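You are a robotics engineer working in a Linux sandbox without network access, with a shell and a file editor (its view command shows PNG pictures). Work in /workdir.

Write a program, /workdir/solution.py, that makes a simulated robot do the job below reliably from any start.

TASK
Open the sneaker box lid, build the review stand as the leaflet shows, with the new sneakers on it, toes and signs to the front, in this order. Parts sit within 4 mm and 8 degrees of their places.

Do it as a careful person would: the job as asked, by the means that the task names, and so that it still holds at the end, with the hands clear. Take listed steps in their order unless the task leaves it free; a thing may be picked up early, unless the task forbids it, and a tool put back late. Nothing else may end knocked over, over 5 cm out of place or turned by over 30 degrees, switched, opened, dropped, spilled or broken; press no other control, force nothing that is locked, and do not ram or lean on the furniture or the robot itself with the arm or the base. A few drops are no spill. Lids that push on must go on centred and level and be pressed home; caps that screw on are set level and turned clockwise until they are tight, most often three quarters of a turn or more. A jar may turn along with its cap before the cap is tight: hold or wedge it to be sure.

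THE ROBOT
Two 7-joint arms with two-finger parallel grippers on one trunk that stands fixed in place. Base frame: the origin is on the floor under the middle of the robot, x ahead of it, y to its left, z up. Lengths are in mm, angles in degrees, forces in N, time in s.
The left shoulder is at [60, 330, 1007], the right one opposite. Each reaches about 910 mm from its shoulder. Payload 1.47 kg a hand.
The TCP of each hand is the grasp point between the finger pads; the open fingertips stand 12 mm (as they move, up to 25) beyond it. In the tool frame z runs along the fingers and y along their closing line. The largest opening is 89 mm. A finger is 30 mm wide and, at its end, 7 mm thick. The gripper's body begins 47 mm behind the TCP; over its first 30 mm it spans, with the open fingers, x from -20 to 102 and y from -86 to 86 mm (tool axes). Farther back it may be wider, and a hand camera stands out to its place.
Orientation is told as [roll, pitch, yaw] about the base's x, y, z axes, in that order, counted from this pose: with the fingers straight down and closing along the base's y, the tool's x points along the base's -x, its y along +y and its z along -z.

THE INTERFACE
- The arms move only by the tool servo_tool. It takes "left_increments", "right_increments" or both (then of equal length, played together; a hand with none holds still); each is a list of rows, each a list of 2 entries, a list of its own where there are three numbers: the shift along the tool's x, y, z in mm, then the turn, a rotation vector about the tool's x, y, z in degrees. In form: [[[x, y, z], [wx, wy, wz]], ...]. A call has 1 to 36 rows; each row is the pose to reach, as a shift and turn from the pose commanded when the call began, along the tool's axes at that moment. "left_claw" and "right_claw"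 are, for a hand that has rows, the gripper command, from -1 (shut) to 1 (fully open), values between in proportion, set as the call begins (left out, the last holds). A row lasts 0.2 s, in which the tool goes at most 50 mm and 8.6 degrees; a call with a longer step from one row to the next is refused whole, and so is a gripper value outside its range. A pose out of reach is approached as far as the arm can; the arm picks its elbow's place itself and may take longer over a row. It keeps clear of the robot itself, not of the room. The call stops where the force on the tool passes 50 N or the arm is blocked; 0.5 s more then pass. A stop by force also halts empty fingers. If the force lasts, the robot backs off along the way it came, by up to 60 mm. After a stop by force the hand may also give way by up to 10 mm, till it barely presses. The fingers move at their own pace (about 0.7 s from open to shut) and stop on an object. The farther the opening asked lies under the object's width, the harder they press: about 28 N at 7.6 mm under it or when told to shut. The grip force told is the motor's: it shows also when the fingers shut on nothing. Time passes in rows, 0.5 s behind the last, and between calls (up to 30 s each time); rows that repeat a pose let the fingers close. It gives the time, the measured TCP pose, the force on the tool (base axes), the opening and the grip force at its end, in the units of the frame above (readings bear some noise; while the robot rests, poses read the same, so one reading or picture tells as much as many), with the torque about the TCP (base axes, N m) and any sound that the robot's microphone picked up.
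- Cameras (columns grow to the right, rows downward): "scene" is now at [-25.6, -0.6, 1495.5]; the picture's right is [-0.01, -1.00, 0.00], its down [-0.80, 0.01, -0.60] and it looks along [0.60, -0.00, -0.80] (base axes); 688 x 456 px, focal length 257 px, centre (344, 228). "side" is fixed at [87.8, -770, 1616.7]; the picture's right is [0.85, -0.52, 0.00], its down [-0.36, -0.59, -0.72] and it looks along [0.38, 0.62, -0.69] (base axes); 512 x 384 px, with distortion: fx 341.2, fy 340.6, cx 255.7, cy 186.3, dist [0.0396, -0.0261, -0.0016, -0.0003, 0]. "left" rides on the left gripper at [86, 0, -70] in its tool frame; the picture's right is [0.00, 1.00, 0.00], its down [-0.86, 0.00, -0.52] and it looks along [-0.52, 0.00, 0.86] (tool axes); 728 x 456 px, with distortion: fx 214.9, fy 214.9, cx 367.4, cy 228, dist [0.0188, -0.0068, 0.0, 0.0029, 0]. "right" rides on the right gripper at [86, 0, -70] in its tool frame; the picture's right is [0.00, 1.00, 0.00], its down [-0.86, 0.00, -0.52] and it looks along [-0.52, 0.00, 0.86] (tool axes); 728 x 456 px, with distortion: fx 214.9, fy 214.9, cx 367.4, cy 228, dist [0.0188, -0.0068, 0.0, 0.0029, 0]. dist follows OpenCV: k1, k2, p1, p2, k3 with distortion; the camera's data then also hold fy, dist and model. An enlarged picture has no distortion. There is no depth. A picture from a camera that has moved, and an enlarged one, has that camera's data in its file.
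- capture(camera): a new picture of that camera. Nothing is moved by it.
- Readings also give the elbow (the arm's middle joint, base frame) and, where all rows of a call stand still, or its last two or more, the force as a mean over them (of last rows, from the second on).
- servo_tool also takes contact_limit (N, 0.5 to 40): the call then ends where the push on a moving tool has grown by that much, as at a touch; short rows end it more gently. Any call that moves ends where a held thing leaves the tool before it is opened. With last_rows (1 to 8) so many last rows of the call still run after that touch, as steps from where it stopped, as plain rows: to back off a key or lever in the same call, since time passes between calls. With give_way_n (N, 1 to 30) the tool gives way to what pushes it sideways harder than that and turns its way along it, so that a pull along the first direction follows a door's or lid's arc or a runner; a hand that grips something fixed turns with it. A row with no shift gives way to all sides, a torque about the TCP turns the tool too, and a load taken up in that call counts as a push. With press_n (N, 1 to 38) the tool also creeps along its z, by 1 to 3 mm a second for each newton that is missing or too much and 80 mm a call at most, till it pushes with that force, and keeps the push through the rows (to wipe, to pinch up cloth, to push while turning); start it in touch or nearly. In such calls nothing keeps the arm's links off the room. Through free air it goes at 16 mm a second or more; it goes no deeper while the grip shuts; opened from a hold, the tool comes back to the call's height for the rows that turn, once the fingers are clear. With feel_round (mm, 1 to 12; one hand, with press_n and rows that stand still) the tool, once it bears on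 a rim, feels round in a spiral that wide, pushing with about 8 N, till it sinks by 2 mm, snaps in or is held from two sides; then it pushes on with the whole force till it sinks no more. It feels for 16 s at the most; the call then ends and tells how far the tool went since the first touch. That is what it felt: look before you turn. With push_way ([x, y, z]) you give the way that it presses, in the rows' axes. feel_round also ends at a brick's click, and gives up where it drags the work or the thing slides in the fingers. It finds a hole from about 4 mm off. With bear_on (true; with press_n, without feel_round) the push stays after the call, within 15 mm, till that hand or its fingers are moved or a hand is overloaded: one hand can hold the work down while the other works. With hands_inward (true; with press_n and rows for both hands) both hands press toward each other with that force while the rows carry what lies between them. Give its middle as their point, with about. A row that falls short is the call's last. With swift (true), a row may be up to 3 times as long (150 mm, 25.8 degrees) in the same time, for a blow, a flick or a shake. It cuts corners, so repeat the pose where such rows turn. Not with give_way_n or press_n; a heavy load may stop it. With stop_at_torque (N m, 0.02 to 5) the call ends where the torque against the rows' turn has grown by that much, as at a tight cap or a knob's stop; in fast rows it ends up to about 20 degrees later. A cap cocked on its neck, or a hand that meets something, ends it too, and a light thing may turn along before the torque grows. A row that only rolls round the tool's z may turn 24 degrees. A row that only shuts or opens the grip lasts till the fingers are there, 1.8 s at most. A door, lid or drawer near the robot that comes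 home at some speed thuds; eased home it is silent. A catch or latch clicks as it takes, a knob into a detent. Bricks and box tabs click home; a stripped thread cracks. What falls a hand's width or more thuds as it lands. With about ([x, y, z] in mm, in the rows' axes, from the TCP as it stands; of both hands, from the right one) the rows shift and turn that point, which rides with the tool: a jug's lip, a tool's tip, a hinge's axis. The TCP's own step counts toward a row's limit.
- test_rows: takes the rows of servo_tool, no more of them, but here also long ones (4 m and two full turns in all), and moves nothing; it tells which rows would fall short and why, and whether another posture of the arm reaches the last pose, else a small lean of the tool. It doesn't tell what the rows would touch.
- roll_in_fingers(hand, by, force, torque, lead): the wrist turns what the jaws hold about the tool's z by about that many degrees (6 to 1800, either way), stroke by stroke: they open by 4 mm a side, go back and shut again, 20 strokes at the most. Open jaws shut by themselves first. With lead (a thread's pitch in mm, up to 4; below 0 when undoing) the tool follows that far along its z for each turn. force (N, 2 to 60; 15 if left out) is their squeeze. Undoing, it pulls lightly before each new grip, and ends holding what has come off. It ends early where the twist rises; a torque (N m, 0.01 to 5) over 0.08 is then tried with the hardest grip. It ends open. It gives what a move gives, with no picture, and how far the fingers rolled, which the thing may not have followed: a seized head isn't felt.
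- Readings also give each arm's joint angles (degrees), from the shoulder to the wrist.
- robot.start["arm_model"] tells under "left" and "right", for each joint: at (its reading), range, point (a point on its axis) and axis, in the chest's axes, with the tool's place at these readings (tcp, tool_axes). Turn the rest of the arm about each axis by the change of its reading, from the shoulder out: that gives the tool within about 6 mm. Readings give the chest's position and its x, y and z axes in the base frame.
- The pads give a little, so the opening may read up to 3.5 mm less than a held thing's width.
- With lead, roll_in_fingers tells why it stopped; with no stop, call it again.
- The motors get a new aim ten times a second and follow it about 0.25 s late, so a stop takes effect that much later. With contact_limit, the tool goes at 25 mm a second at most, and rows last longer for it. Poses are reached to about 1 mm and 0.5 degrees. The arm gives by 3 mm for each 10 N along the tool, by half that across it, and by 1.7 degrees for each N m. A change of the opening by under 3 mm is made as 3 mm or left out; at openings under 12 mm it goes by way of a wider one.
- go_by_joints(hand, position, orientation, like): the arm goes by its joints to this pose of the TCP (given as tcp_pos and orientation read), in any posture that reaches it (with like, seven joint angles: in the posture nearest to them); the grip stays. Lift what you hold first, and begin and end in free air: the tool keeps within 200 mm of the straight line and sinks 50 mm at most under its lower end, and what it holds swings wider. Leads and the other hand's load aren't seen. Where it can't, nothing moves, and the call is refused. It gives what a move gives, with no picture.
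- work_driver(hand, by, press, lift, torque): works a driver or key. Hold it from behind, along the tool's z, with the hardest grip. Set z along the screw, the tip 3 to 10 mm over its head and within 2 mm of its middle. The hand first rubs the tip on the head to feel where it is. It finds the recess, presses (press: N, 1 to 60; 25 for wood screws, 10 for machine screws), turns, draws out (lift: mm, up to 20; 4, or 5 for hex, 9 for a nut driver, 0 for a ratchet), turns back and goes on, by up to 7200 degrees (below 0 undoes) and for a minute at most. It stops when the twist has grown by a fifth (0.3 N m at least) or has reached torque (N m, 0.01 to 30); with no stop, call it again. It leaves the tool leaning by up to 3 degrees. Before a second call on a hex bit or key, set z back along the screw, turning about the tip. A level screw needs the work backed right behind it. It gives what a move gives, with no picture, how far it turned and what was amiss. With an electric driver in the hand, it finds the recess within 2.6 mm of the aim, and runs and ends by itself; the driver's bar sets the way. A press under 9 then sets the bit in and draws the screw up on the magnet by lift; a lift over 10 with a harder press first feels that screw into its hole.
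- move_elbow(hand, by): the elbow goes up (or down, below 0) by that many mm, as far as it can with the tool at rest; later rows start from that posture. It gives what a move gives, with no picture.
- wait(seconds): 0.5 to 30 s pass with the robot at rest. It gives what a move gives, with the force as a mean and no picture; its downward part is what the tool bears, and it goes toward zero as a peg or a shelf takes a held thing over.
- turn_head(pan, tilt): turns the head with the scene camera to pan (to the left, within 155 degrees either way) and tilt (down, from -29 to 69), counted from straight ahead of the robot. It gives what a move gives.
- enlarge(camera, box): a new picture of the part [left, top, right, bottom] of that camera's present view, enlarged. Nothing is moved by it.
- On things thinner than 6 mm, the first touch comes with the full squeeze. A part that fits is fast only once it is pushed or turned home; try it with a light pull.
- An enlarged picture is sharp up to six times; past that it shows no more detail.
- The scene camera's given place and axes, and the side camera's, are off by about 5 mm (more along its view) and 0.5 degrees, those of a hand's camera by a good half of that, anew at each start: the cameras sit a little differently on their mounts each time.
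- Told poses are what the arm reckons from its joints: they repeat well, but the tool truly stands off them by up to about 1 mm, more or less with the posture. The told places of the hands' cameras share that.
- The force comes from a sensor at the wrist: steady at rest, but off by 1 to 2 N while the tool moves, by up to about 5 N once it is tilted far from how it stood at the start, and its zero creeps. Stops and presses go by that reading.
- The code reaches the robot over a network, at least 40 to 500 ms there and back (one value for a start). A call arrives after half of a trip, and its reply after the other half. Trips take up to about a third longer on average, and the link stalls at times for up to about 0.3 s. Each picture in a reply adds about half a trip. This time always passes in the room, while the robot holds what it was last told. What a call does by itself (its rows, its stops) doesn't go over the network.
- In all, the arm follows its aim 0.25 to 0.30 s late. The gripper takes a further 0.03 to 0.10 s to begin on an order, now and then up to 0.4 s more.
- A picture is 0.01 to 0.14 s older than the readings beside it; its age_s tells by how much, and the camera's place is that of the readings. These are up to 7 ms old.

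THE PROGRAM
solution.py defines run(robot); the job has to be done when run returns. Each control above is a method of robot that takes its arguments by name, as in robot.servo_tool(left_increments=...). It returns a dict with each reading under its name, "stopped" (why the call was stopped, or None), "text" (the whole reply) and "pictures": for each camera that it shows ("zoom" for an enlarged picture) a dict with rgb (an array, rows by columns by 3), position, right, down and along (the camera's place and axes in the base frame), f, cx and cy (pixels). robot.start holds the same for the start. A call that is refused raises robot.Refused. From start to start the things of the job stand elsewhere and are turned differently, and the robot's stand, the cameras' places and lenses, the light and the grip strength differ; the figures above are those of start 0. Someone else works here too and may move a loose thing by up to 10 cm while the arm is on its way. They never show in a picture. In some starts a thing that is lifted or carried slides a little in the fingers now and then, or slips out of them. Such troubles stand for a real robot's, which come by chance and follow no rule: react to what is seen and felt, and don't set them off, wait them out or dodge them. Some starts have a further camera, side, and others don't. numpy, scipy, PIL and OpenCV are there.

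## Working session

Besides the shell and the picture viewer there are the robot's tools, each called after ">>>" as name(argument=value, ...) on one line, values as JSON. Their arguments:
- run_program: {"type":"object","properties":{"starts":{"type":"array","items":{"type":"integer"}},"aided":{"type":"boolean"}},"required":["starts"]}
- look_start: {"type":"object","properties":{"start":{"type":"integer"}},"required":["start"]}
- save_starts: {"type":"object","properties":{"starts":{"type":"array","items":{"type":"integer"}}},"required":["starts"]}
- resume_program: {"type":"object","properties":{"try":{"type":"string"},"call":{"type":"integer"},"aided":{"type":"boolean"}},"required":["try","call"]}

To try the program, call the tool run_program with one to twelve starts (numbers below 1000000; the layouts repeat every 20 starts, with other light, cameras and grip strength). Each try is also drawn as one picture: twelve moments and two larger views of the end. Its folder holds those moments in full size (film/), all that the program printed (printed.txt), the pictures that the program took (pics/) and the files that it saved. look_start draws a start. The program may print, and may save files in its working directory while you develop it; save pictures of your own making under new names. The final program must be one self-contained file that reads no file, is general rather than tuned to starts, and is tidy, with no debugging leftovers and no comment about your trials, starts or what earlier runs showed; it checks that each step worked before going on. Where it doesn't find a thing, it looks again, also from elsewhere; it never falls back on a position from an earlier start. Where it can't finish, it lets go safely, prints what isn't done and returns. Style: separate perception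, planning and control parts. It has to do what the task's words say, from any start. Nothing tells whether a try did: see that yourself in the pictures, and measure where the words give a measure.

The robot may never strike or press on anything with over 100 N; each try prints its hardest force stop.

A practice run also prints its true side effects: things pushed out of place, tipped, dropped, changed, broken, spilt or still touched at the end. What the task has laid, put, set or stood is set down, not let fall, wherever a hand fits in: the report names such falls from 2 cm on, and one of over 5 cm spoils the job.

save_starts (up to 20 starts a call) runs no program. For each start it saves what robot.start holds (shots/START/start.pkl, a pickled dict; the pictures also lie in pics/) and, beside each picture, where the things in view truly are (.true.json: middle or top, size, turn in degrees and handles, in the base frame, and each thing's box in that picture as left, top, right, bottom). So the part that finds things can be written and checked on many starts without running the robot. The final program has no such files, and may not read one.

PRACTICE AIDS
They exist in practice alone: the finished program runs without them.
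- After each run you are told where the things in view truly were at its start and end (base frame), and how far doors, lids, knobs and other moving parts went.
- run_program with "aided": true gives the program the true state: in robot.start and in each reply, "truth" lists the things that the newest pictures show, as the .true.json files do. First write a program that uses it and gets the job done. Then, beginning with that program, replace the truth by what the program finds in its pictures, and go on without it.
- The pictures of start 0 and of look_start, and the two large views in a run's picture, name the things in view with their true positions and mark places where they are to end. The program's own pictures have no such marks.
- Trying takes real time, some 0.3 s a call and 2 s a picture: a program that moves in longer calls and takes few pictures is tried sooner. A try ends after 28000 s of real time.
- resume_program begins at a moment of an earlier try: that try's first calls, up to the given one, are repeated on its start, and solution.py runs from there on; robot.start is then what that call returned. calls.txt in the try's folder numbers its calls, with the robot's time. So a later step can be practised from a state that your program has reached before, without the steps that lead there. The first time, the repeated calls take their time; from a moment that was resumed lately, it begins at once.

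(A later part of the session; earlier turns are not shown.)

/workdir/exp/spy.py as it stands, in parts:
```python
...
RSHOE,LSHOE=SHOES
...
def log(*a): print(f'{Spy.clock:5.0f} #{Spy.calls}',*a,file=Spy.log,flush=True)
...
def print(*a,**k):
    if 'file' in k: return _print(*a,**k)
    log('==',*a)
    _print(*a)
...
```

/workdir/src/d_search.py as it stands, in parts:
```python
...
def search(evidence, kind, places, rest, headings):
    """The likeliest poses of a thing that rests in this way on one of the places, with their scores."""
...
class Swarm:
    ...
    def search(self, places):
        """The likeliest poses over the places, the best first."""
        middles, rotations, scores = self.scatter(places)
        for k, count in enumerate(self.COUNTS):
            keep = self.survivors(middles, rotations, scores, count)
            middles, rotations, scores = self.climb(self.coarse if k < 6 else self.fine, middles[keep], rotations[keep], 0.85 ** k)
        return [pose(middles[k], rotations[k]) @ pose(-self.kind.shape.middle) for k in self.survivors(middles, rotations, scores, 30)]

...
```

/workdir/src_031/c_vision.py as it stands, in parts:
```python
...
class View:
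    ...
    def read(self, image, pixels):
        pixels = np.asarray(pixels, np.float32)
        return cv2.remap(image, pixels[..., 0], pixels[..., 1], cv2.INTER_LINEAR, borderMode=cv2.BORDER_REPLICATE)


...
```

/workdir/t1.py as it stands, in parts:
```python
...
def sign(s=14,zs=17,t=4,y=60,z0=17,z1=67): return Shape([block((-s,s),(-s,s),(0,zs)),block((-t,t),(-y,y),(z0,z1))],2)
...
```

>>> run_program(starts=[160,161,162,163,164,165,166,167], aided=true)

```text
start 160: the program ran to its end; ended at 782 s after 441 calls; force stops 0; side effects: none; picture: runs/038_start160/film.png
truly, at the start (base frame, mm): sneaker box lid middle [545.0, 221.0, 831.0], turned to -0.0 degrees (shut 0.0, open 165.0); stand base middle [504.0, -48.0, 728.0], turned -98.0 degrees; short stand post middle [763.0, -313.0, 735.0], turned -116.0 degrees; short stand post middle [731.0, -486.0, 735.0], turned 91.0 degrees; heel rest middle [520.0, -251.0, 735.0], turned 96.0 degrees; toe rest middle [440.0, -290.0, 732.0], turned -90.0 degrees; long stand post middle [663.0, -340.0, 761.0], turned -90.0 degrees; long stand post middle [663.0, -390.0, 761.0], turned -90.0 degrees; heel rest middle [748.0, -393.0, 729.0], turned -73.0 degrees; toe rest middle [421.0, -512.0, 732.0], turned -116.0 degrees; sign mast middle [663.0, -490.0, 811.0], turned -90.0 degrees; title sign middle [601.0, -325.0, 749.0], turned -90.0 degrees; score plate middle [597.0, -485.0, 738.0], turned -90.0 degrees
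truly, at the end (base frame, mm): sneaker box lid middle [546.0, 462.0, 872.0], turned to 165.0 degrees (shut 0.0, open 165.0); stand base middle [504.0, -48.0, 728.0], turned -98.0 degrees; short stand post middle [479.0, 18.0, 747.0], turned 82.0 degrees; short stand post middle [610.0, 0.0, 747.0], turned 82.0 degrees; heel rest middle [597.0, -123.0, 816.0], turned -98.0 degrees; toe rest middle [462.0, -105.0, 813.0], turned -98.0 degrees; right trail sneaker middle [510.0, 12.0, 826.0], turned 172.0 degrees; long stand post middle [593.0, -123.0, 767.0], turned -98.0 degrees; long stand post middle [462.0, -105.0, 767.0], turned -98.0 degrees; heel rest middle [613.0, 0.0, 776.0], turned -98.0 degrees; toe rest middle [478.0, 18.0, 773.0], turned 82.0 degrees; left trail sneaker middle [495.0, -111.0, 866.0], turned 172.0 degrees; sign mast middle [611.0, -62.0, 817.0], turned -98.0 degrees; title sign middle [611.0, -62.0, 930.0], turned -98.0 degrees; score plate middle [397.0, -33.0, 744.0], turned -98.0 degrees; sneaker box middle [545.0, 237.0, 775.0], turned -90.0 degrees
truly, parts that move: sneaker box lid turns from 0 (shut) to 165 (open) degrees: -0 at the start, -0 to 165 on the way, 165 at the end; left long carton flap turns from 0 (shut) to 160 (open) degrees: 0 at the start, 0 to 0 on the way, 0 at the end; right long carton flap turns from 0 (shut) to 160 (open) degrees: 0 at the start, 0 to 0 on the way, 0 at the end
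trying to place the rear short post: the short post slipped out
trying to place the title sign: the title sign is not seen where it was
done: the box is open and the stand is built
clock 781.8 calls 441 looks 110 cpu 137

start 161: the program ran to its end; ended at 729 s after 447 calls; force stops 0; side effects: none; picture: runs/038_start161/film.png
truly, at the start (base frame, mm): sneaker box lid middle [645.0, 371.0, 831.0], turned to -0.0 degrees (shut 0.0, open 165.0); stand base middle [645.0, 90.0, 728.0], turned -90.0 degrees; short stand post middle [889.0, -129.0, 735.0], turned -81.0 degrees; short stand post middle [520.0, -319.0, 741.0], turned -66.0 degrees; heel rest middle [630.0, -135.0, 735.0], turned -90.0 degrees; toe rest middle [540.0, -140.0, 732.0], turned -90.0 degrees; long stand post middle [763.0, -190.0, 761.0], turned -90.0 degrees; long stand post middle [763.0, -240.0, 761.0], turned -90.0 degrees; heel rest middle [842.0, -326.0, 729.0], turned 104.0 degrees; toe rest middle [604.0, -435.0, 726.0], turned -180.0 degrees; sign mast middle [763.0, -340.0, 811.0], turned -90.0 degrees; title sign middle [701.0, -175.0, 749.0], turned -90.0 degrees; score plate middle [697.0, -335.0, 738.0], turned -90.0 degrees
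truly, at the end (base frame, mm): sneaker box lid middle [647.0, 612.0, 872.0], turned to 165.0 degrees (shut 0.0, open 165.0); stand base middle [604.0, 89.0, 728.0], turned -90.0 degrees; short stand post middle [571.0, 151.0, 747.0], turned 0.0 degrees; short stand post middle [702.0, 150.0, 747.0], turned -90.0 degrees; heel rest middle [706.0, 150.0, 776.0], turned -90.0 degrees; toe rest middle [571.0, 151.0, 773.0], turned -90.0 degrees; right trail sneaker middle [603.0, 151.0, 826.0], turned 180.0 degrees; long stand post middle [570.0, 27.0, 767.0], turned 0.0 degrees; long stand post middle [702.0, 26.0, 767.0], turned -91.0 degrees; heel rest middle [706.0, 26.0, 816.0], turned -91.0 degrees; toe rest middle [570.0, 27.0, 813.0], turned 90.0 degrees; left trail sneaker middle [603.0, 26.0, 866.0], turned -179.0 degrees; sign mast middle [712.0, 88.0, 817.0], turned -91.0 degrees; title sign middle [712.0, 88.0, 930.0], turned -90.0 degrees; score plate middle [496.0, 89.0, 744.0], turned -90.0 degrees; sneaker box middle [645.0, 387.0, 775.0], turned -91.0 degrees
truly, parts that move: sneaker box lid turns from 0 (shut) to 165 (open) degrees: -0 at the start, -0 to 165 on the way, 165 at the end; left long carton flap turns from 0 (shut) to 160 (open) degrees: 0 at the start, 0 to 0 on the way, 0 at the end; right long carton flap turns from 0 (shut) to 160 (open) degrees: 0 at the start, 0 to 0 on the way, 0 at the end
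done: the box is open and the stand is built
clock 728.5 calls 447 looks 105 cpu 97

start 162: the program ran to its end; ended at 604 s after 369 calls; force stops 0; side effects: none; picture: runs/038_start162/film.png
truly, at the start (base frame, mm): sneaker box lid middle [495.0, 221.0, 831.0], turned to -0.0 degrees (shut 0.0, open 165.0); stand base middle [495.0, -60.0, 728.0], turned -90.0 degrees; short stand post middle [615.0, -231.0, 741.0], turned 179.0 degrees; short stand post middle [517.0, -549.0, 741.0], turned -26.0 degrees; heel rest middle [480.0, -285.0, 735.0], turned -90.0 degrees; toe rest middle [390.0, -290.0, 732.0], turned -90.0 degrees; long stand post middle [613.0, -340.0, 761.0], turned -90.0 degrees; long stand post middle [613.0, -390.0, 761.0], turned -90.0 degrees; heel rest middle [692.0, -411.0, 729.0], turned -76.0 degrees; toe rest middle [419.0, -512.0, 732.0], turned -31.0 degrees; sign mast middle [613.0, -490.0, 811.0], turned -90.0 degrees; title sign middle [551.0, -325.0, 749.0], turned -90.0 degrees; score plate middle [547.0, -485.0, 738.0], turned -90.0 degrees
truly, at the end (base frame, mm): sneaker box lid middle [496.0, 462.0, 872.0], turned to 165.0 degrees (shut 0.0, open 165.0); stand base middle [495.0, -60.0, 728.0], turned -90.0 degrees; short stand post middle [461.0, 2.0, 747.0], turned -180.0 degrees; short stand post middle [593.0, 2.0, 747.0], turned -90.0 degrees; heel rest middle [597.0, -122.0, 816.0], turned -90.0 degrees; toe rest middle [461.0, -122.0, 813.0], turned -90.0 degrees; right trail sneaker middle [495.0, 3.0, 826.0], turned 180.0 degrees; long stand post middle [461.0, -122.0, 767.0], turned -90.0 degrees; long stand post middle [593.0, -122.0, 767.0], turned -90.0 degrees;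 heel rest middle [597.0, 2.0, 776.0], turned -90.0 degrees; toe rest middle [461.0, 2.0, 773.0], turned -90.0 degrees; left trail sneaker middle [494.0, -122.0, 866.0], turned 179.0 degrees; sign mast middle [603.0, -60.0, 817.0], turned -90.0 degrees; title sign middle [603.0, -60.0, 930.0], turned -90.0 degrees; score plate middle [387.0, -60.0, 744.0], turned -90.0 degrees; sneaker box middle [495.0, 238.0, 775.0], turned -90.0 degrees
truly, parts that move: sneaker box lid turns from 0 (shut) to 165 (open) degrees: -0 at the start, -0 to 165 on the way, 165 at the end
done: the box is open and the stand is built
clock 604.3 calls 369 looks 89 cpu 93

start 163: the program ran to its end; ended at 752 s after 420 calls; force stops 0; side effects: none; picture: runs/038_start163/film.png
truly, at the start (base frame, mm): sneaker box lid middle [645.0, 271.0, 831.0], turned to -0.0 degrees (shut 0.0, open 165.0); stand base middle [645.0, -10.0, 728.0], turned -90.0 degrees; short stand post middle [685.0, -187.0, 741.0], turned 106.0 degrees; short stand post middle [834.0, -309.0, 735.0], turned -55.0 degrees; heel rest middle [630.0, -235.0, 735.0], turned -90.0 degrees; toe rest middle [501.0, -235.0, 732.0], turned 83.0 degrees; long stand post middle [763.0, -290.0, 761.0], turned -90.0 degrees; long stand post middle [763.0, -340.0, 761.0], turned -90.0 degrees; heel rest middle [650.0, -475.0, 735.0], turned 86.0 degrees; toe rest middle [524.0, -408.0, 732.0], turned -80.0 degrees; sign mast middle [763.0, -440.0, 811.0], turned -90.0 degrees; title sign middle [701.0, -275.0, 749.0], turned -90.0 degrees; score plate middle [697.0, -435.0, 738.0], turned -90.0 degrees
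truly, at the end (base frame, mm): sneaker box lid middle [647.0, 511.0, 872.0], turned to 165.0 degrees (shut 0.0, open 165.0); stand base middle [604.0, -12.0, 728.0], turned -91.0 degrees; short stand post middle [703.0, 49.0, 747.0], turned 179.0 degrees; short stand post middle [571.0, 51.0, 747.0], turned -1.0 degrees; heel rest middle [707.0, 48.0, 776.0], turned -91.0 degrees; toe rest middle [568.0, -73.0, 813.0], turned -91.0 degrees; right trail sneaker middle [605.0, 50.0, 826.0], turned 179.0 degrees; long stand post middle [568.0, -73.0, 767.0], turned -91.0 degrees; long stand post middle [701.0, -76.0, 767.0], turned -91.0 degrees; heel rest middle [706.0, -75.0, 817.0], turned -91.0 degrees; toe rest middle [572.0, 51.0, 773.0], turned -91.0 degrees; left trail sneaker middle [599.0, -73.0, 866.0], turned 179.0 degrees; sign mast middle [712.0, -14.0, 817.0], turned -91.0 degrees; title sign middle [712.0, -14.0, 930.0], turned -91.0 degrees; score plate middle [496.0, -9.0, 744.0], turned -91.0 degrees
truly, parts that move: sneaker box lid turns from 0 (shut) to 165 (open) degrees: -0 at the start, -0 to 165 on the way, 165 at the end
done: the box is open and the stand is built
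clock 751.9 calls 420 looks 104 cpu 99

start 164: the program ran to its end; ended at 776 s after 435 calls; force stops 0; side effects: none; picture: runs/038_start164/film.png
truly, at the start (base frame, mm): sneaker box lid middle [495.0, 321.0, 831.0], turned to -0.0 degrees (shut 0.0, open 165.0); stand base middle [495.0, 40.0, 728.0], turned -90.0 degrees; short stand post middle [636.0, -155.0, 741.0], turned 6.0 degrees; short stand post middle [430.0, -305.0, 741.0], turned 80.0 degrees; heel rest middle [434.0, -228.0, 735.0], turned 9.0 degrees; toe rest middle [368.0, -146.0, 732.0], turned 167.0 degrees; long stand post middle [613.0, -240.0, 761.0], turned -90.0 degrees; long stand post middle [613.0, -290.0, 761.0], turned -90.0 degrees; heel rest middle [432.0, -425.0, 735.0], turned 0.0 degrees; toe rest middle [684.0, -387.0, 726.0], turned 108.0 degrees; sign mast middle [613.0, -390.0, 811.0], turned -90.0 degrees; title sign middle [551.0, -225.0, 749.0], turned -90.0 degrees; score plate middle [547.0, -385.0, 738.0], turned -90.0 degrees
truly, at the end (base frame, mm): sneaker box lid middle [496.0, 562.0, 872.0], turned to 165.0 degrees (shut 0.0, open 165.0); stand base middle [495.0, 40.0, 728.0], turned -90.0 degrees; short stand post middle [593.0, 102.0, 747.0], turned -180.0 degrees; short stand post middle [461.0, 102.0, 747.0], turned 0.0 degrees; heel rest middle [597.0, 102.0, 776.0], turned -90.0 degrees; toe rest middle [461.0, 102.0, 773.0], turned 90.0 degrees; right trail sneaker middle [494.0, 100.0, 826.0], turned -179.0 degrees; long stand post middle [593.0, -22.0, 767.0], turned -90.0 degrees; long stand post middle [461.0, -22.0, 767.0], turned -90.0 degrees; heel rest middle [597.0, -22.0, 816.0], turned -90.0 degrees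; toe rest middle [461.0, -22.0, 813.0], turned -90.0 degrees; left trail sneaker middle [493.0, -24.0, 866.0], turned -179.0 degrees; sign mast middle [603.0, 40.0, 817.0], turned 90.0 degrees; title sign middle [603.0, 40.0, 930.0], turned -90.0 degrees; score plate middle [387.0, 40.0, 744.0], turned -90.0 degrees; sneaker box middle [495.0, 337.0, 775.0], turned -90.0 degrees
truly, parts that move: sneaker box lid turns from 0 (shut) to 165 (open) degrees: -0 at the start, -0 to 165 on the way, 165 at the end; right long carton flap turns from 0 (shut) to 160 (open) degrees: 0 at the start, 0 to 0 on the way, 0 at the end
trying to place the left sneaker: it is not seen to sit right
done: the box is open and the stand is built
clock 775.7 calls 435 looks 104 cpu 101

start 165: the program ran to its end; ended at 710 s after 416 calls; force stops 0; side effects: none; picture: runs/038_start165/film.png
truly, at the start (base frame, mm): sneaker box lid middle [595.0, 171.0, 831.0], turned to -0.0 degrees (shut 0.0, open 165.0); stand base middle [557.0, -93.0, 728.0], turned -167.0 degrees; short stand post middle [818.0, -336.0, 735.0], turned -86.0 degrees; short stand post middle [793.0, -516.0, 735.0], turned -40.0 degrees; heel rest middle [580.0, -335.0, 735.0], turned -90.0 degrees; toe rest middle [490.0, -340.0, 732.0], turned -90.0 degrees; long stand post middle [713.0, -390.0, 761.0], turned -90.0 degrees; long stand post middle [713.0, -440.0, 761.0], turned -90.0 degrees; heel rest middle [580.0, -562.0, 735.0], turned -73.0 degrees; toe rest middle [454.0, -470.0, 732.0], turned 59.0 degrees; sign mast middle [713.0, -540.0, 811.0], turned -90.0 degrees; title sign middle [651.0, -375.0, 749.0], turned -90.0 degrees; score plate middle [647.0,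 -535.0, 738.0], turned -90.0 degrees
truly, at the end (base frame, mm): sneaker box lid middle [597.0, 412.0, 872.0], turned to 165.0 degrees (shut 0.0, open 165.0); stand base middle [555.0, -107.0, 728.0], turned -92.0 degrees; short stand post middle [523.0, -43.0, 747.0], turned -2.0 degrees; short stand post middle [655.0, -48.0, 747.0], turned 88.0 degrees; heel rest middle [659.0, -48.0, 776.0], turned -92.0 degrees; toe rest middle [523.0, -43.0, 773.0], turned 88.0 degrees; right trail sneaker middle [555.0, -46.0, 826.0], turned 179.0 degrees; long stand post middle [518.0, -167.0, 767.0], turned -92.0 degrees; long stand post middle [651.0, -172.0, 767.0], turned -92.0 degrees; heel rest middle [654.0, -172.0, 816.0], turned -92.0 degrees; toe rest middle [519.0, -167.0, 813.0], turned -92.0 degrees; left trail sneaker middle [551.0, -168.0, 866.0], turned 178.0 degrees; sign mast middle [663.0, -111.0, 817.0], turned -2.0 degrees; title sign middle [662.0, -110.0, 930.0], turned -92.0 degrees; score plate middle [447.0, -103.0, 744.0], turned -92.0 degrees
truly, parts that move: sneaker box lid turns from 0 (shut) to 165 (open) degrees: -0 at the start, -0 to 165 on the way, 165 at the end; right long carton flap turns from 0 (shut) to 160 (open) degrees: 0 at the start, 0 to 0 on the way, 0 at the end
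trying to place the right toe rest: the toe rest is not seen where it was
done: the box is open and the stand is built
clock 709.7 calls 416 looks 110 cpu 99

start 166: the program ran to its end; ended at 747 s after 413 calls; force stops 0; side effects: none; picture: runs/038_start166/film.png
truly, at the start (base frame, mm): sneaker box lid middle [545.0, 371.0, 831.0], turned to -0.0 degrees (shut 0.0, open 165.0); stand base middle [545.0, 90.0, 728.0], turned -90.0 degrees; short stand post middle [777.0, -121.0, 735.0], turned -164.0 degrees; short stand post middle [748.0, -445.0, 735.0], turned -130.0 degrees; heel rest middle [530.0, -135.0, 735.0], turned -90.0 degrees; toe rest middle [464.0, -103.0, 732.0], turned -92.0 degrees; long stand post middle [663.0, -190.0, 761.0], turned -90.0 degrees; long stand post middle [663.0, -240.0, 761.0], turned -90.0 degrees; heel rest middle [542.0, -297.0, 735.0], turned -77.0 degrees; toe rest middle [432.0, -383.0, 732.0], turned 126.0 degrees; sign mast middle [663.0, -340.0, 811.0], turned -90.0 degrees; title sign middle [604.0, -161.0, 749.0], turned 92.0 degrees; score plate middle [597.0, -335.0, 738.0], turned -90.0 degrees
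truly, at the end (base frame, mm): sneaker box lid middle [548.0, 613.0, 872.0], turned to 165.0 degrees (shut 0.0, open 165.0); stand base middle [545.0, 90.0, 728.0], turned -90.0 degrees; short stand post middle [511.0, 152.0, 747.0], turned 180.0 degrees; short stand post middle [643.0, 152.0, 747.0], turned 180.0 degrees; heel rest middle [647.0, 152.0, 776.0], turned -90.0 degrees; toe rest middle [511.0, 152.0, 773.0], turned -90.0 degrees; right trail sneaker middle [544.0, 151.0, 826.0], turned -180.0 degrees; long stand post middle [511.0, 28.0, 767.0], turned -90.0 degrees; long stand post middle [643.0, 28.0, 767.0], turned -90.0 degrees; heel rest middle [646.0, 29.0, 816.0], turned -90.0 degrees; toe rest middle [511.0, 29.0, 813.0], turned 90.0 degrees; left trail sneaker middle [543.0, 27.0, 866.0], turned -180.0 degrees; sign mast middle [653.0, 90.0, 817.0], turned -90.0 degrees; title sign middle [653.0, 91.0, 930.0], turned -90.0 degrees; score plate middle [437.0, 90.0, 744.0], turned -90.0 degrees; sneaker box middle [545.0, 389.0, 775.0], turned -91.0 degrees
truly, parts that move: sneaker box lid turns from 0 (shut) to 165 (open) degrees: -0 at the start, -0 to 165 on the way, 165 at the end; front short carton flap turns from 0 (shut) to 160 (open) degrees: -0 at the start, -0 to -0 on the way, -0 at the end; right long carton flap turns from 0 (shut) to 160 (open) degrees: 0 at the start, 0 to 0 on the way, 0 at the end
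done: the box is open and the stand is built
clock 747.2 calls 413 looks 105 cpu 102

start 167: the program ran to its end; ended at 643 s after 384 calls; force stops 0; side effects: none; picture: runs/038_start167/film.png
truly, at the start (base frame, mm): sneaker box lid middle [645.0, 221.0, 831.0], turned to -0.0 degrees (shut 0.0, open 165.0); stand base middle [645.0, -60.0, 728.0], turned -90.0 degrees; short stand post middle [862.0, -273.0, 735.0], turned 144.0 degrees; short stand post middle [662.0, -354.0, 741.0], turned 91.0 degrees; heel rest middle [630.0, -285.0, 735.0], turned -90.0 degrees; toe rest middle [521.0, -268.0, 732.0], turned 96.0 degrees; long stand post middle [763.0, -340.0, 761.0], turned -90.0 degrees; long stand post middle [763.0, -390.0, 761.0], turned -90.0 degrees; heel rest middle [630.0, -415.0, 735.0], turned -90.0 degrees; toe rest middle [849.0, -390.0, 726.0], turned -26.0 degrees; sign mast middle [763.0, -490.0, 811.0], turned -90.0 degrees; title sign middle [701.0, -325.0, 749.0], turned -90.0 degrees; score plate middle [697.0, -485.0, 738.0], turned -90.0 degrees
truly, at the end (base frame, mm): sneaker box lid middle [648.0, 463.0, 872.0], turned to 165.0 degrees (shut 0.0, open 165.0); stand base middle [605.0, -62.0, 728.0], turned -91.0 degrees; short stand post middle [572.0, 1.0, 747.0], turned 179.0 degrees; short stand post middle [704.0, -1.0, 747.0], turned 179.0 degrees; heel rest middle [706.0, -125.0, 816.0], turned -91.0 degrees; toe rest middle [572.0, 1.0, 773.0], turned 89.0 degrees; right trail sneaker middle [605.0, 0.0, 826.0], turned 180.0 degrees; long stand post middle [571.0, -124.0, 767.0], turned 179.0 degrees; long stand post middle [703.0, -125.0, 767.0], turned -91.0 degrees; heel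 rest middle [707.0, -1.0, 776.0], turned -91.0 degrees; toe rest middle [570.0, -123.0, 813.0], turned 89.0 degrees; left trail sneaker middle [603.0, -125.0, 866.0], turned 180.0 degrees; sign mast middle [713.0, -63.0, 817.0], turned -91.0 degrees; title sign middle [713.0, -63.0, 930.0], turned -90.0 degrees; score plate middle [497.0, -61.0, 744.0], turned -91.0 degrees
truly, parts that move: sneaker box lid turns from 0 (shut) to 165 (open) degrees: -0 at the start, -0 to 165 on the way, 165 at the end; left long carton flap turns from 0 (shut) to 160 (open) degrees: 0 at the start, 0 to 0 on the way, 0 at the end
done: the box is open and the stand is built
clock 643.2 calls 384 looks 93 cpu 92
```

```bash
cd /workdir; cat > ev.py <<'E'
# summary of runs: ev.py run-prefix ; end errors are read from the last truths in looks.pkl
import sys,glob,pickle,re,numpy as np
np.set_printoptions(precision=1,suppress=True)
for d in sorted(glob.glob(f'/workdir/runs/{sys.argv[1]}_*')):
    lk=pickle.load(open(d+'/looks.pkl','rb')); T={}
    for n in sorted(lk):
        for t in lk[n]['truth']: T[t['name']]=t
    b=T['stand base']; a=np.radians(b['yaw']+90); R=np.array([[np.cos(a),np.sin(a)],[-np.sin(a),np.cos(a)]]); out=[]
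    for nm,xy,y0 in (('right trail sneaker',(0,62),180),('left trail sneaker',(0,-62),180),('title sign',(108,0),-90),('score plate',(-108,0),-90)):
        t=T[nm]; e=R@(np.array(t['centre'][:2])-b['centre'][:2])-xy; out.append(f"{nm[:5]} {e} {(t['yaw']-b['yaw']-90-y0+180)%360-180:.0f}/{t['tilt']}")
    print(d.split('/')[-1],b['yaw'],'  '.join(out))
E
python3 ev.py 038; for s in 160 164 165; do grep -B7 -A9 "not seen" runs/038_start$s/log.txt | grep -v "  tie\|track base\|  fits" | cut -c1-180; echo; done
```

```text
038_start160 -98.0 right [-2.4 -1.7] 0/0  left  [-0.1 -1.6] 0/0  title [-0.1  1. ] 0/0  score [-0. -0.] 0/0
038_start161 -90.0 right [-1.  0.] 0/0  left  [-1. -1.] 1/0  title [ 0. -1.] 0/0  score [0. 0.] 0/0
038_start162 -90.0 right [0. 1.] 0/0  left  [-1.  0.] -1/0  title [0. 0.] 0/0  score [0. 0.] 0/0
038_start163 -91.0 right [-0.1  0. ] 0/0  left  [-3.9  0.9] 0/0  title [ 0.  -0.1] 0/0  score [-0.   1.1] 0/0
038_start164 -90.0 right [-1. -2.] 1/0  left  [-2. -2.] 1/0  title [0. 0.] 0/0  score [0. 0.] 0/0
038_start165 -92.0 right [-2.1 -1. ] 1/0  left  [-1.9  0.9] 0/0  title [-1.   0.7] 0/0  score [-0.1  0.2] 0/0
038_start166 -90.0 right [-1. -1.] 0/0  left  [-2. -1.] 0/0  title [0. 1.] 0/0  score [0. 0.] 0/0
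038_start167 -91.0 right [-1.1 -0. ] 1/0  left  [-0.9 -1. ] 1/0  title [0.  0.9] 1/0  score [-0.  -0.9] 0/0
  704 #392     down  [ 0.8  0.5 -1.4] [ 0.1 -0.6  0.7]
  704 #392   let_down [ 0.8  0.5 -1.4] 16.0
  708 #396   seated mast [395, 396] True 0.70/0.70 n247 [ 0.1  0.1 -0. ] [-0.   0.2  0.1] ERR[ 0.4 -0.9 -0. ] yaw0 tilt 0.2/0 
  708 #396 == placed mast
  708 #396 MOVE ('title sign', 'right', 0, 'direct', 'tilt 0>0 w8 at [ 600.8 -324.9  749.5] margin 2.5')
  713 #400   track title sign [400] False 0.42 n155 [0. 0.] ERR[ 0.8 25.1  0.5] yaw1 tilt 0.0/0
  713 #400 == trying to place the title sign: the title sign is not seen where it was
  713 #400 TASK find_lost
  722 #408 MOVE ('title sign', 'right', 0, 'direct', 'tilt 0>0 w8 at [ 600.2 -349.8  749.5] margin 2.5')
  740 #412   track title sign [412] True 0.72 n160 [0.9 0.1] ERR[1.  0.3 0.5] yaw0 tilt 0.0/0
  746 #416   pinch 8.0 [-0.2 -0.2 -0.3] [ -9.  29.   7. 112.  -5.  39. -88.]
  753 #422   seated mast [421, 422] True 0.76/0.76 n158 [-0.   0.1 -0. ] [ 0.  -0.   0.3] ERR[-0.4 -0.2 -0. ] yaw0 tilt 0.0/0 
  753 #422   hold [421, 422] 0.80 n310 [0.7 0.5 6.3] [ 0.1 -0.7  0.3] was ERR[ 0.4 -0.4  5.3] yaw-0 tilt 0.2/1 now ERR[ 0.9 -0.1 -1. ] yaw-0 tilt 0.8/1
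  760 #424     servo_tool stopped in row 15 (right hand): the force on the tool changed by as much as was asked; the commanded pose now   

  569 #315     servo_tool stopped in row 6 (left hand): the force on the tool changed by as much as was asked; the commanded pose now li  
  569 #315     down  [ 0.5 -0.4 -1.2] [ 0.  -0.1  0.5]
  569 #315   let_down [ 0.5 -0.4 -1.2] 7.2
  583 #326   seated left sneaker [321, 325, 326] True 0.54/0.54 n1198 [-0.4 -2.8  0.1] [0.1 0.2 1.4] ERR[-0.5  0.1  0.1] yaw0 tilt 0.2/0 
  587 #330   seated left sneaker [325, 329, 330] True 0.55/0.55 n1170 [-0.2 -2.8  0. ] [0.  0.  1.4] ERR[-0.9  0.2  0. ] yaw0 tilt 0.1/0 
  587 #330 == trying to place the left sneaker: it is not seen to sit right
  587 #330 MOVE ('left sneaker', 'left', 3, 'direct', 'tilt 5>5 w8 at [492.7 -25.1 867. ] margin 2.5')
  592 #334   track left sneaker [334] True 0.65 n337 [1.8 0.1] ERR[0.9 0.1 0. ] yaw0 tilt 0.1/0
  599 #338   pinch 6.4 [-0.5 -0.1 -0.6] [20. 34. 20. 88. -8. 57. 47.]
  605 #344   hold [343, 344] 0.59 n515 [-1.3  0.2  0.3] [0.9 1.  0.8] was ERR[ 1.4  1.8 -0.8] yaw-1 tilt 0.2/2 now ERR[ 0.8  2.7 -1.7] yaw-2 tilt 1.5/2
  614 #349     servo_tool stopped in row 7 (left hand): the force on the tool changed by as much as was asked; the commanded pose now li  
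  614 #349     down  [ 1.2 -0.6 -1.1] [ 0.  -0.3  1.3]
  614 #349   let_down [ 1.2 -0.6 -1.1] 6.4

  421 #237     down  [ 0.5  0.6 -0.3] [-0.2  0.2  0.9]
  421 #237   let_down [ 0.5  0.6 -0.3] 79.9
  424 #241   seated left heel rest [240, 241] True 0.77/0.77 n475 [ 0.2  0.4 -0. ] [0.  0.  0.2] ERR[-0.2  0.4  0.5] yaw0 tilt 0.0/0 
  424 #241 == placed left heel rest
  424 #241 MOVE ('toe rest', 'right', 1, 'direct', 'tilt 0>0 w42 at [ 488.8 -339.7  732.5] margin 2.5')
  430 #245   track toe rest [245] False 0.19 n182 [0. 0.] ERR[-55.2  54.3   0.5] yaw3 tilt 0.0/0
  430 #245 == trying to place the right toe rest: the toe rest is not seen where it was
  430 #245 TASK find_lost
  452 #260 MOVE ('toe rest', 'right', 0, 'direct', 'tilt 0>0 w42 at [ 543.  -394.1  732.5] margin 2.5')
  463 #263   track toe rest [263] True 0.86 n186 [0.8 0.1] ERR[-0.5 -0.7  0.5] yaw0 tilt 0.0/0
  469 #266   pinch 41.6 [0.3 0.2 0.3] [-32.  27.  24. 124. -20.  32.  99.]
  480 #272   seated front short post [271, 272] True 0.79/0.79 n64 [-0.1  0.2 -0. ] [-0.  -0.  -0.1] ERR[-0.5  1.  -0. ] yaw-0 tilt 0.1/0 
  480 #272   hold [271, 272] 0.74 n303 [ 0.5 -0.1  0. ] [-0.  -0.3  0. ] was ERR[-0.2  0.9  0.1] yaw0 tilt 0.1/0 now ERR[-0.2  1.3  0. ] yaw0 tilt 0.3/0
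  489 #275     servo_tool stopped in row 22 (right hand): the force on the tool changed by as much as was asked; the commanded pose now   
```

```bash
cd /workdir && ls start0/pics; python3 - <<'E'
import json,glob
for f in glob.glob('/workdir/start0/pics/*scene*.json')+glob.glob('/workdir/shots/0/pics/*scene*.true.json'):
    j=json.load(open(f)); print(f,str(j)[:700])
E
python3 - <<'E'
import glob,re,numpy as np
np.set_printoptions(precision=2,suppress=True)
for name in ('right','left'):
    rows=[]
    for f in sorted(glob.glob('/workdir/runs/02[78]_*/log.txt')+glob.glob('/workdir/runs/029_*/log.txt')+glob.glob('/workdir/runs/03[28]_*/log.txt')):
        L=[l for l in open(f) if f'seated {name} sneaker' in l and 'ERR' in l and 'True' in l]
        for l in L[:1]:
            v=[np.array(x.split(),float) for x in re.findall(r'\[([-\d. ]+)\]',l)]
            rows.append(np.r_[v[0][:2],v[2][:2],v[1][2]])
    r=np.array(rows); r=r[np.abs(r[:,:2]).max(1)<7]; print(name,len(r),'measured-seat',r[:,:2].mean(0),r[:,:2].std(0),'ERR',r[:,2:4].mean(0),r[:,2:4].std(0),'yaw',r[:,4].mean().round(2),r[:,4].std().round(2))
E
grep "left sneaker\|let_down\|  hold" runs/038_start163/log.txt | tail -12 | cut -c1-200
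```

```text
000_left.json
000_left.png
000_right.json
000_right.png
000_scene.json
000_scene.png
000_side.json
000_side.png
/workdir/start0/pics/000_scene.json {'position': [-25.6, -0.6, 1495.5], 'right': [-0.0074, -1.0, 0.0], 'down': [-0.7971, 0.0059, -0.6038], 'along': [0.6038, -0.0045, -0.7972], 'f': 257.2, 'cx': 344.0, 'cy': 228.0, 'age_s': 0.129}
/workdir/shots/0/pics/000_scene.true.json {'time_s': 0.0, 'things': [{'name': 'sneaker box lid', 'centre': [545.0, 221.0, 831.0], 'handles': [[545.0, 124.0, 800.0], [404.0, 170.0, 800.0]], 'moves': 'turns', 'axis': [-1.0, 0.0, 0.0], 'pivot': [545.0, 343.0, 836.0], 'now': -0.0, 'shut_open': [0.0, 165.0], 'box': [230, 184, 310, 256]}, {'name': 'stand base', 'centre': [504.0, -48.0, 728.0], 'size': [240.0, 260.0, 24.0], 'yaw': -98.0, 'tilt': 0, 'foot_top_z': [716.0, 740.0], 'box': [317, 209, 390, 277]}, {'name': 'short stand post', 'centre': [763.0, -313.0, 735.0], 'size': [16.0, 16.0, 50.0], 'yaw': -116.0, 'tilt': 0, 'foot_top_z': [710.0, 760.0], 'box': [413, 183, 420, 194]}, {'name': 'short stand post', 'centre': [731.0, -486.0, 735.
right 23 measured-seat [ 0.19 -0.71] [0.68 0.8 ] ERR [-0.46  0.37] [0.79 0.76] yaw 0.23 0.4
left 21 measured-seat [-0.04 -0.77] [0.84 1.08] ERR [-0.54  0.57] [0.81 0.89] yaw 0.59 0.87
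  594 #325   let_down [ 0.4 -0.5 -1.9] 7.4
  607 #335 MOVE ('left sneaker', 'left', 17, 'direct', 'tilt 16>16 w8 at [642.5 235.  764. ] margin 2.5')
  615 #339   track left sneaker [339] True 0.56 n318 [1.3 0.1] ERR[-0.4 -0.8  0. ] yaw-0 tilt 0.0/0
  628 #348   hold [347, 348] 0.65 n485 [-0.8 -0.6  2.1] [-0.3  1.7 -0.1] was ERR[-0.5 -1.8 -0. ] yaw0 tilt 0.3/1 now ERR[-0.1 -0.9 -4.1] yaw0 tilt 1.6/1
  637 #352   let_down [ 0.6 -0.6 -1.1] 7.4
  650 #362   seated left sneaker [358, 361, 362] True 0.60/0.60 n1194 [-1.5  0.5  0. ] [-0.1 -0.1 -0.1] ERR[-2.   0.2 -1. ] yaw-0 tilt 0.1/0 
  650 #362 == placed left sneaker
  682 #378   hold [377, 378] 0.74 n201 [0. 0. 0.] [0.  0.1 0. ] was ERR[-1.  -0.7  0. ] yaw0 tilt 0.3/0 now ERR[-0.8 -0.7  0. ] yaw0 tilt 0.5/0
  697 #384   let_down [ 0.   0.1 -0.1] 16.0
  722 #402   hold [401, 402] 0.77 n204 [-1.6 -0.   1.4] [ 0.   0.2 -0. ] was ERR[-0.2 -0.3  0.3] yaw0 tilt 0.2/0 now ERR[-0.3 -0.4 -1.8] yaw0 tilt 0.3/0
  731 #404   let_down [ 0.2  0.4 -1.8] 8.2
  745 #417   seated left sneaker [412, 416, 417] True 0.54/0.54 n1201 [-1.3  0.4  0. ] [-0.1 -0.1 -0.2] ERR[-0.6  0.3  0. ] yaw-0 tilt 0.1/0 
```

View /workdir/start0/pics/000_scene.png

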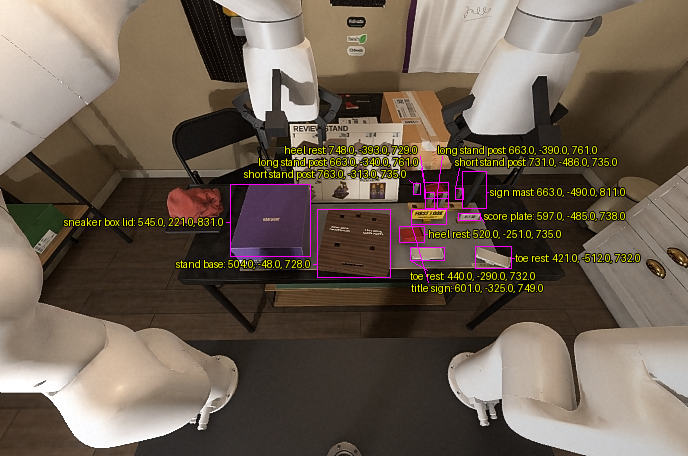

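```bash
cd /workdir && python3 - <<'E'
import glob,pickle,numpy as np
np.set_printoptions(precision=2,suppress=True)
E={'right':[],'left':[]}
for d in sorted(glob.glob('runs/02[789]_*')+glob.glob('runs/03[028]_*')):
    if 'done: the box' not in open(d+'/printed.txt').read(): continue
    lk=pickle.load(open(d+'/looks.pkl','rb')); T={}
    for n in sorted(lk):
        for t in lk[n]['truth']: T[t['name']]=t
    if 'stand base' not in T: continue
    b=T['stand base']; a=np.radians(b['yaw']+90); R=np.array([[np.cos(a),np.sin(a)],[-np.sin(a),np.cos(a)]])
    for k,y in (('right',62),('left',-62)):
        t=T[k+' trail sneaker']; E[k].append(np.r_[R@(np.array(t['centre'][:2])-b['centre'][:2])-(0,y),(t['yaw']-b['yaw']-270+180)%360-180])
print(t)
for k,v in E.items(): v=np.array(v); print(k,len(v),v.mean(0),v.std(0),np.sort(np.hypot(v[:,0],v[:,1]))[-6:])
E
ls pics | head -80 | tr '\n' ' '
```

```text
{'name': 'left trail sneaker', 'centre': [603.0, -125.0, 866.0], 'size': [248.0, 87.0, 89.0], 'yaw': 180.0, 'tilt': 0, 'foot_top_z': [822.0, 911.0]}
right 21 [-0.88 -0.64  0.19] [0.6  1.02 0.5 ] [2.06 2.24 2.24 2.24 2.37 2.98]
left 21 [-1.29 -0.62  0.48] [0.99 0.85 0.73] [2.24 2.24 2.24 2.83 2.83 4.04]
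M2.pkl M2l.pkl all0.png all1.png leaf.png m1.png m2.png shoe_fit.pkl shoe_ortho.pkl shoecol.pkl up6.pkl up7.pkl zz.png 2:Leaflet order: base, score plate (slot), 2 short posts (RIGHT SHOE side = +y when base faces robot), 2 long posts, 2 heel rests (rear posts, wall to the rear)
```

```bash
cd /workdir && cat > t64.py <<'E'
import glob,re,pickle,numpy as np
np.set_printoptions(precision=1,suppress=True,linewidth=200)
for d in sorted(glob.glob('runs/02[789]_*')+glob.glob('runs/03[028]_*')+glob.glob('runs/0[4-9]*')):
    try: L=open(d+'/log.txt').read().split('\n')
    except OSError: continue
    lk=None
    for i,l in enumerate(L):
        if '  hold' in l:
            n=int(re.search(r'#(\d+)',l).group(1)); nxt=[x for x in L[i+1:i+22] if 'seated' in x and 'sneaker' in x or 'MOVE' in x or '  hold' in x][:1]
            if not nxt or 'seated' not in nxt[0] or 'ERR' not in nxt[0]: continue
            lk=lk or pickle.load(open(d+'/looks.pkl','rb')); h=[(s,v) for s,v in lk[n]['hands'].items() if v[3] and v[3] in 'RSHOE LSHOE'.split()]
            if not h: continue
            s,(F,gap,hold,k)=h[0]; g=np.linalg.inv(hold)
            v=[np.array(x.split(),float) for x in re.findall(r'\[([-\d. ]+)\]',nxt[0])]; w=[np.array(x.split(),float) for x in re.findall(r'\[([-\d. ]+)\]',l)]
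            ld=[x for x in L[i+1:i+12] if 'let_down' in x]
            print(d[5:],k,s[0],'side%+d x%d cam%+d'%(np.sign(g[1,3]),g[0,3],np.sign(g[0,0])),'gap %.1f'%gap,'end',v[0][:2],'yaw',v[1][2],'holdERR',w[-1],re.search(r'now.*(yaw\S+)',l).group(1),'down',re.search(r'\[.*\]',ld[0]).group(0) if ld else '')
E
python3 t64.py | sort -k4,4 -k2,2 -k3,3 | cut -c1-140
```

```text
027_start41 LSHOE l side+1 x71 cam+1 gap 7.6 end [-0.6 -0.7] yaw 0.1 holdERR [ 0.5  0.3 -2.6] yaw0 down [ 0.8 -0.1 -2.3]
027_start46 LSHOE l side+1 x65 cam+1 gap 7.3 end [ 0.  -0.9] yaw 0.3 holdERR [-0.2  1.4 -1.2] yaw-1 down [ 0.6 -0.2 -1.1]
027_start53 LSHOE l side+1 x71 cam+1 gap 7.7 end [ 1.6 -0.6] yaw 0.8 holdERR [ 0.2  0.7 -1.3] yaw-1 down [ 1.1  0.7 -1.5]
027_start54 LSHOE l side+1 x77 cam+1 gap 8.0 end [ 1.6 -1.9] yaw 1.9 holdERR [1.6 2.3 1.4] yaw-1 down [ 0.2 -0.2  0.3]
028_start63 LSHOE l side+1 x71 cam+1 gap 7.6 end [0.7 0.6] yaw 0.1 holdERR [ 1.4  0.9 -1. ] yaw-0 down [ 0.6 -0.2 -0.7]
028_start65 LSHOE l side+1 x76 cam+1 gap 7.8 end [ 0.4 -0.4] yaw 0.9 holdERR [ 1.   1.  -1.4] yaw-0 down [ 0.1  0.3 -1.4]
028_start69 LSHOE l side+1 x71 cam+1 gap 7.7 end [-0.3  0.1] yaw -0.2 holdERR [ 0.   0.9 -2.5] yaw1 down [ 0.5 -0.3 -1.8]
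028_start70 LSHOE l side+1 x71 cam+1 gap 7.6 end [ 0.6 -0.1] yaw 0.7 holdERR [-0.1  0.9 -1.6] yaw0 down [ 0.6 -0.5 -1.5]
028_start78 LSHOE l side+1 x71 cam+1 gap 7.5 end [-0.2 -1.9] yaw 1.6 holdERR [-0.5  2.5  1.5] yaw-1 down [-0.4  0.2  0.8]
029_start114 LSHOE l side+1 x77 cam+1 gap 8.1 end [ 0.7 -3. ] yaw 3.3 holdERR [-0.3  2.8  5.1] yaw-3 down [ 0.6 -0.1  2.6]
029_start118 LSHOE l side+1 x71 cam+1 gap 7.7 end [-0.8 -1.6] yaw 0.8 holdERR [ 0.   1.4 -1.6] yaw-1 down [ 0.5 -0.1 -1.1]
030_start108 LSHOE l side+1 x71 cam+1 gap 7.6 end [-0.  -0.7] yaw -0.2 holdERR [-1.3 -0.3 -1.5] yaw0 down [ 1.1 -0.1 -1. ]
038_start160 LSHOE l side+1 x71 cam+1 gap 7.6 end [ 1.1 -0.5] yaw -0.5 holdERR [-0.9 -0.6 -1.5] yaw0 down [ 0.8 -1.1 -1.4]
038_start161 LSHOE l side+1 x71 cam+1 gap 7.8 end [-0.2 -1.1] yaw 0.8 holdERR [ 0.2  0.5 -1.9] yaw-0 down [-0.1  0.9 -1.5]
038_start162 LSHOE l side+1 x71 cam+1 gap 7.6 end [-0.5  0.5] yaw -0.6 holdERR [ 0.   0.3 -1.3] yaw-0 down [-0.3 -0.4 -0.7]
038_start163 LSHOE l side+1 x71 cam+1 gap 7.4 end [-1.5  0.5] yaw -0.1 holdERR [-0.1 -0.9 -4.1] yaw0 down [ 0.6 -0.6 -1.1]
038_start164 LSHOE l side+1 x65 cam+1 gap 7.2 end [-0.4 -2.8] yaw 1.4 holdERR [-0.1  1.8 -1.2] yaw-2 down [ 0.5 -0.4 -1.2]
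038_start165 LSHOE l side+1 x76 cam+1 gap 7.6 end [-0.3  0.1] yaw 0.4 holdERR [-0.  -0.7 -2.1] yaw-0 down [ 0.7 -0.  -1.9]
038_start166 LSHOE l side+1 x65 cam+1 gap 7.2 end [-1.  -1.9] yaw 0.1 holdERR [-2.   0.3 -1.3] yaw-0 down [ 0.3 -0.7 -0.7]
038_start167 LSHOE l side+1 x76 cam+1 gap 7.5 end [-0.6 -1.5] yaw 0.2 holdERR [ 1.2  1.1 -2.3] yaw-1 down [ 0.2 -0.1 -3.1]
029_start114 LSHOE r side+1 x65 cam+1 gap 7.0 end [ 0.4 -0.1] yaw 1.8 holdERR [0.  0.2 2. ] yaw-2 down [ 0.8 -0.   1.1]
032_start122 RSHOE r side+1 x65 cam+1 gap 6.5 end [-0.1  0.1] yaw -0.3 holdERR [ 0.6  1.  -1.5] yaw0 down [ 0.6  0.3 -1.3]
032_start137 RSHOE r side+1 x65 cam+1 gap 6.8 end [1.  0.6] yaw -0.4 holdERR [-0.5 -0.2 -0.8] yaw-0 down [ 0.9  0.4 -0.7]
038_start164 LSHOE l side-1 x65 cam+1 gap 6.4 end [-0.7 -2.7] yaw 1.4 holdERR [ 0.8  2.7 -1.7] yaw-2 down [ 1.2 -0.6 -1.1]
032_start122 LSHOE r side-1 x65 cam+1 gap 6.5 end [-1.3  0.7] yaw -0.0 holdERR [ 1.4  2.3 -0.5] yaw-1 down [ 0.2 -0.6 -0.2]
032_start137 LSHOE r side-1 x65 cam+1 gap 6.8 end [0.1 0.2] yaw 0.4 holdERR [-1.4 -0.3 -0.4] yaw-0 down [ 0.2 -0.5 -0.7]
027_start41 RSHOE l side-1 x71 cam+1 gap 7.6 end [-0.1 -1. ] yaw 0.3 holdERR [-0.3  1.5 -2.1] yaw0 down [ 0.4 -0.4 -1.3]
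027_start46 RSHOE l side-1 x71 cam+1 gap 7.5 end [0.8 0.6] yaw -0.4 holdERR [-0.2  0.9 -1.7] yaw0 down [ 0.3 -0.3 -1.5]
027_start53 RSHOE l side-1 x71 cam+1 gap 7.7 end [-0.1 -0.5] yaw 0.5 holdERR [ 0.3 -0.1 -1.9] yaw-0 down [ 0.3 -1.  -1.5]
027_start54 RSHOE l side-1 x71 cam+1 gap 7.7 end [-0.4  0.4] yaw 0.2 holdERR [1.6 0.9 0.1] yaw0 down [ 0.6  0.4 -0.6]
028_start63 RSHOE l side-1 x71 cam+1 gap 7.6 end [ 0.6 -1.2] yaw 0.5 holdERR [ 1.7  0.9 -0.3] yaw1 down [ 0.8 -0.8 -0.1]
028_start65 RSHOE l side-1 x71 cam+1 gap 7.8 end [ 1.5 -0.7] yaw 0.3 holdERR [ 0.7  1.1 -0.9] yaw-0 down [ 0.8 -0.3 -1.1]
028_start69 RSHOE l side-1 x65 cam+1 gap 7.3 end [-0.5 -0.6] yaw 0.1 holdERR [-0.2  1.2 -2.1] yaw0 down [-0.  -0.8 -1.3]
028_start70 RSHOE l side-1 x65 cam+1 gap 7.2 end [-0.6 -1.6] yaw 1.0 holdERR [-0.1 -1.1 -2.1] yaw-1 down [ 0.   0.2 -0.3]
028_start76 RSHOE l side-1 x65 cam+1 gap 7.2 end [ 0.5 -1. ] yaw 0.4 holdERR [0.3 1.3 0.6] yaw-0 down [ 0.5 -0.8 -0.1]
028_start78 RSHOE l side-1 x71 cam+1 gap 7.5 end [ 0.9 -1.9] yaw 0.4 holdERR [-0.2  1.4  1.6] yaw0 down [ 1.2 -0.6  1.5]
029_start114 RSHOE l side-1 x71 cam+1 gap 7.8 end [ 1.9 -2.1] yaw 0.0 holdERR [0.6 1.2 1.9] yaw-1 down [ 0.6 -1.   1.1]
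029_start118 RSHOE l side-1 x65 cam+1 gap 7.3 end [ 0.2 -0.2] yaw -0.1 holdERR [ 0.5  1.1 -1.2] yaw0 down [ 0.7 -0.6 -0.9]
030_start108 RSHOE l side-1 x65 cam+1 gap 7.1 end [ 0. -1.] yaw 0.2 holdERR [-1.2 -0.5 -1.1] yaw-0 down [ 0.3 -1.1 -0.8]
030_start111 RSHOE l side-1 x65 cam+1 gap 7.2 end [0.3 0.4] yaw -0.2 holdERR [-0.3  0.5 -0.7] yaw0 down [ 0.1  0.1 -0.7]
032_start144 RSHOE l side-1 x65 cam+1 gap 7.2 end [ 0.3 -0.8] yaw 0.1 holdERR [ 0.3  0.6 -0.4] yaw-1 down [ 0.5 -0.7  0. ]
038_start160 RSHOE l side-1 x67 cam+1 gap 7.6 end [-0.7 -1. ] yaw 0.0 holdERR [0.1 0.4 2.8] yaw-0 down [ 0.8 -0.5  1.5]
038_start161 RSHOE l side-1 x71 cam+1 gap 7.8 end [-0.3 -0.1] yaw 0.2 holdERR [ 0.4 -0.1 -1.2] yaw-0 down [-0.3 -0.2 -1.6]
038_start162 RSHOE l side-1 x65 cam+1 gap 7.2 end [0.2 0.4] yaw -0.2 holdERR [ 0.4  0.2 -0.7] yaw0 down [ 0.2  0.4 -0.4]
038_start163 RSHOE l side-1 x71 cam+1 gap 7.4 end [ 0.6 -0.9] yaw -0.2 holdERR [-1.1 -1.  -2.2] yaw1 down [ 0.4 -0.5 -1.9]
038_start164 RSHOE l side-1 x65 cam+1 gap 7.2 end [-0.2 -2.3] yaw 1.2 holdERR [ 0.3  0.7 -1.1] yaw-1 down [ 0.8 -0.6 -0.8]
038_start165 RSHOE l side-1 x71 cam+1 gap 7.6 end [-0.8 -1. ] yaw 0.7 holdERR [-0.   0.5 -2.1] yaw-0 down [-0.6  0.1 -2.9]
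038_start166 RSHOE l side-1 x71 cam+1 gap 7.7 end [-0. -1.] yaw 0.5 holdERR [-0.8  0.8 -0.6] yaw-0 down [ 0.2 -0.5 -0.5]
038_start167 RSHOE l side-1 x71 cam+1 gap 7.5 end [-0.3 -0.5] yaw 0.4 holdERR [ 0.5  0.8 -1.3] yaw-0 down [ 0.2 -0.2 -1.2]
```

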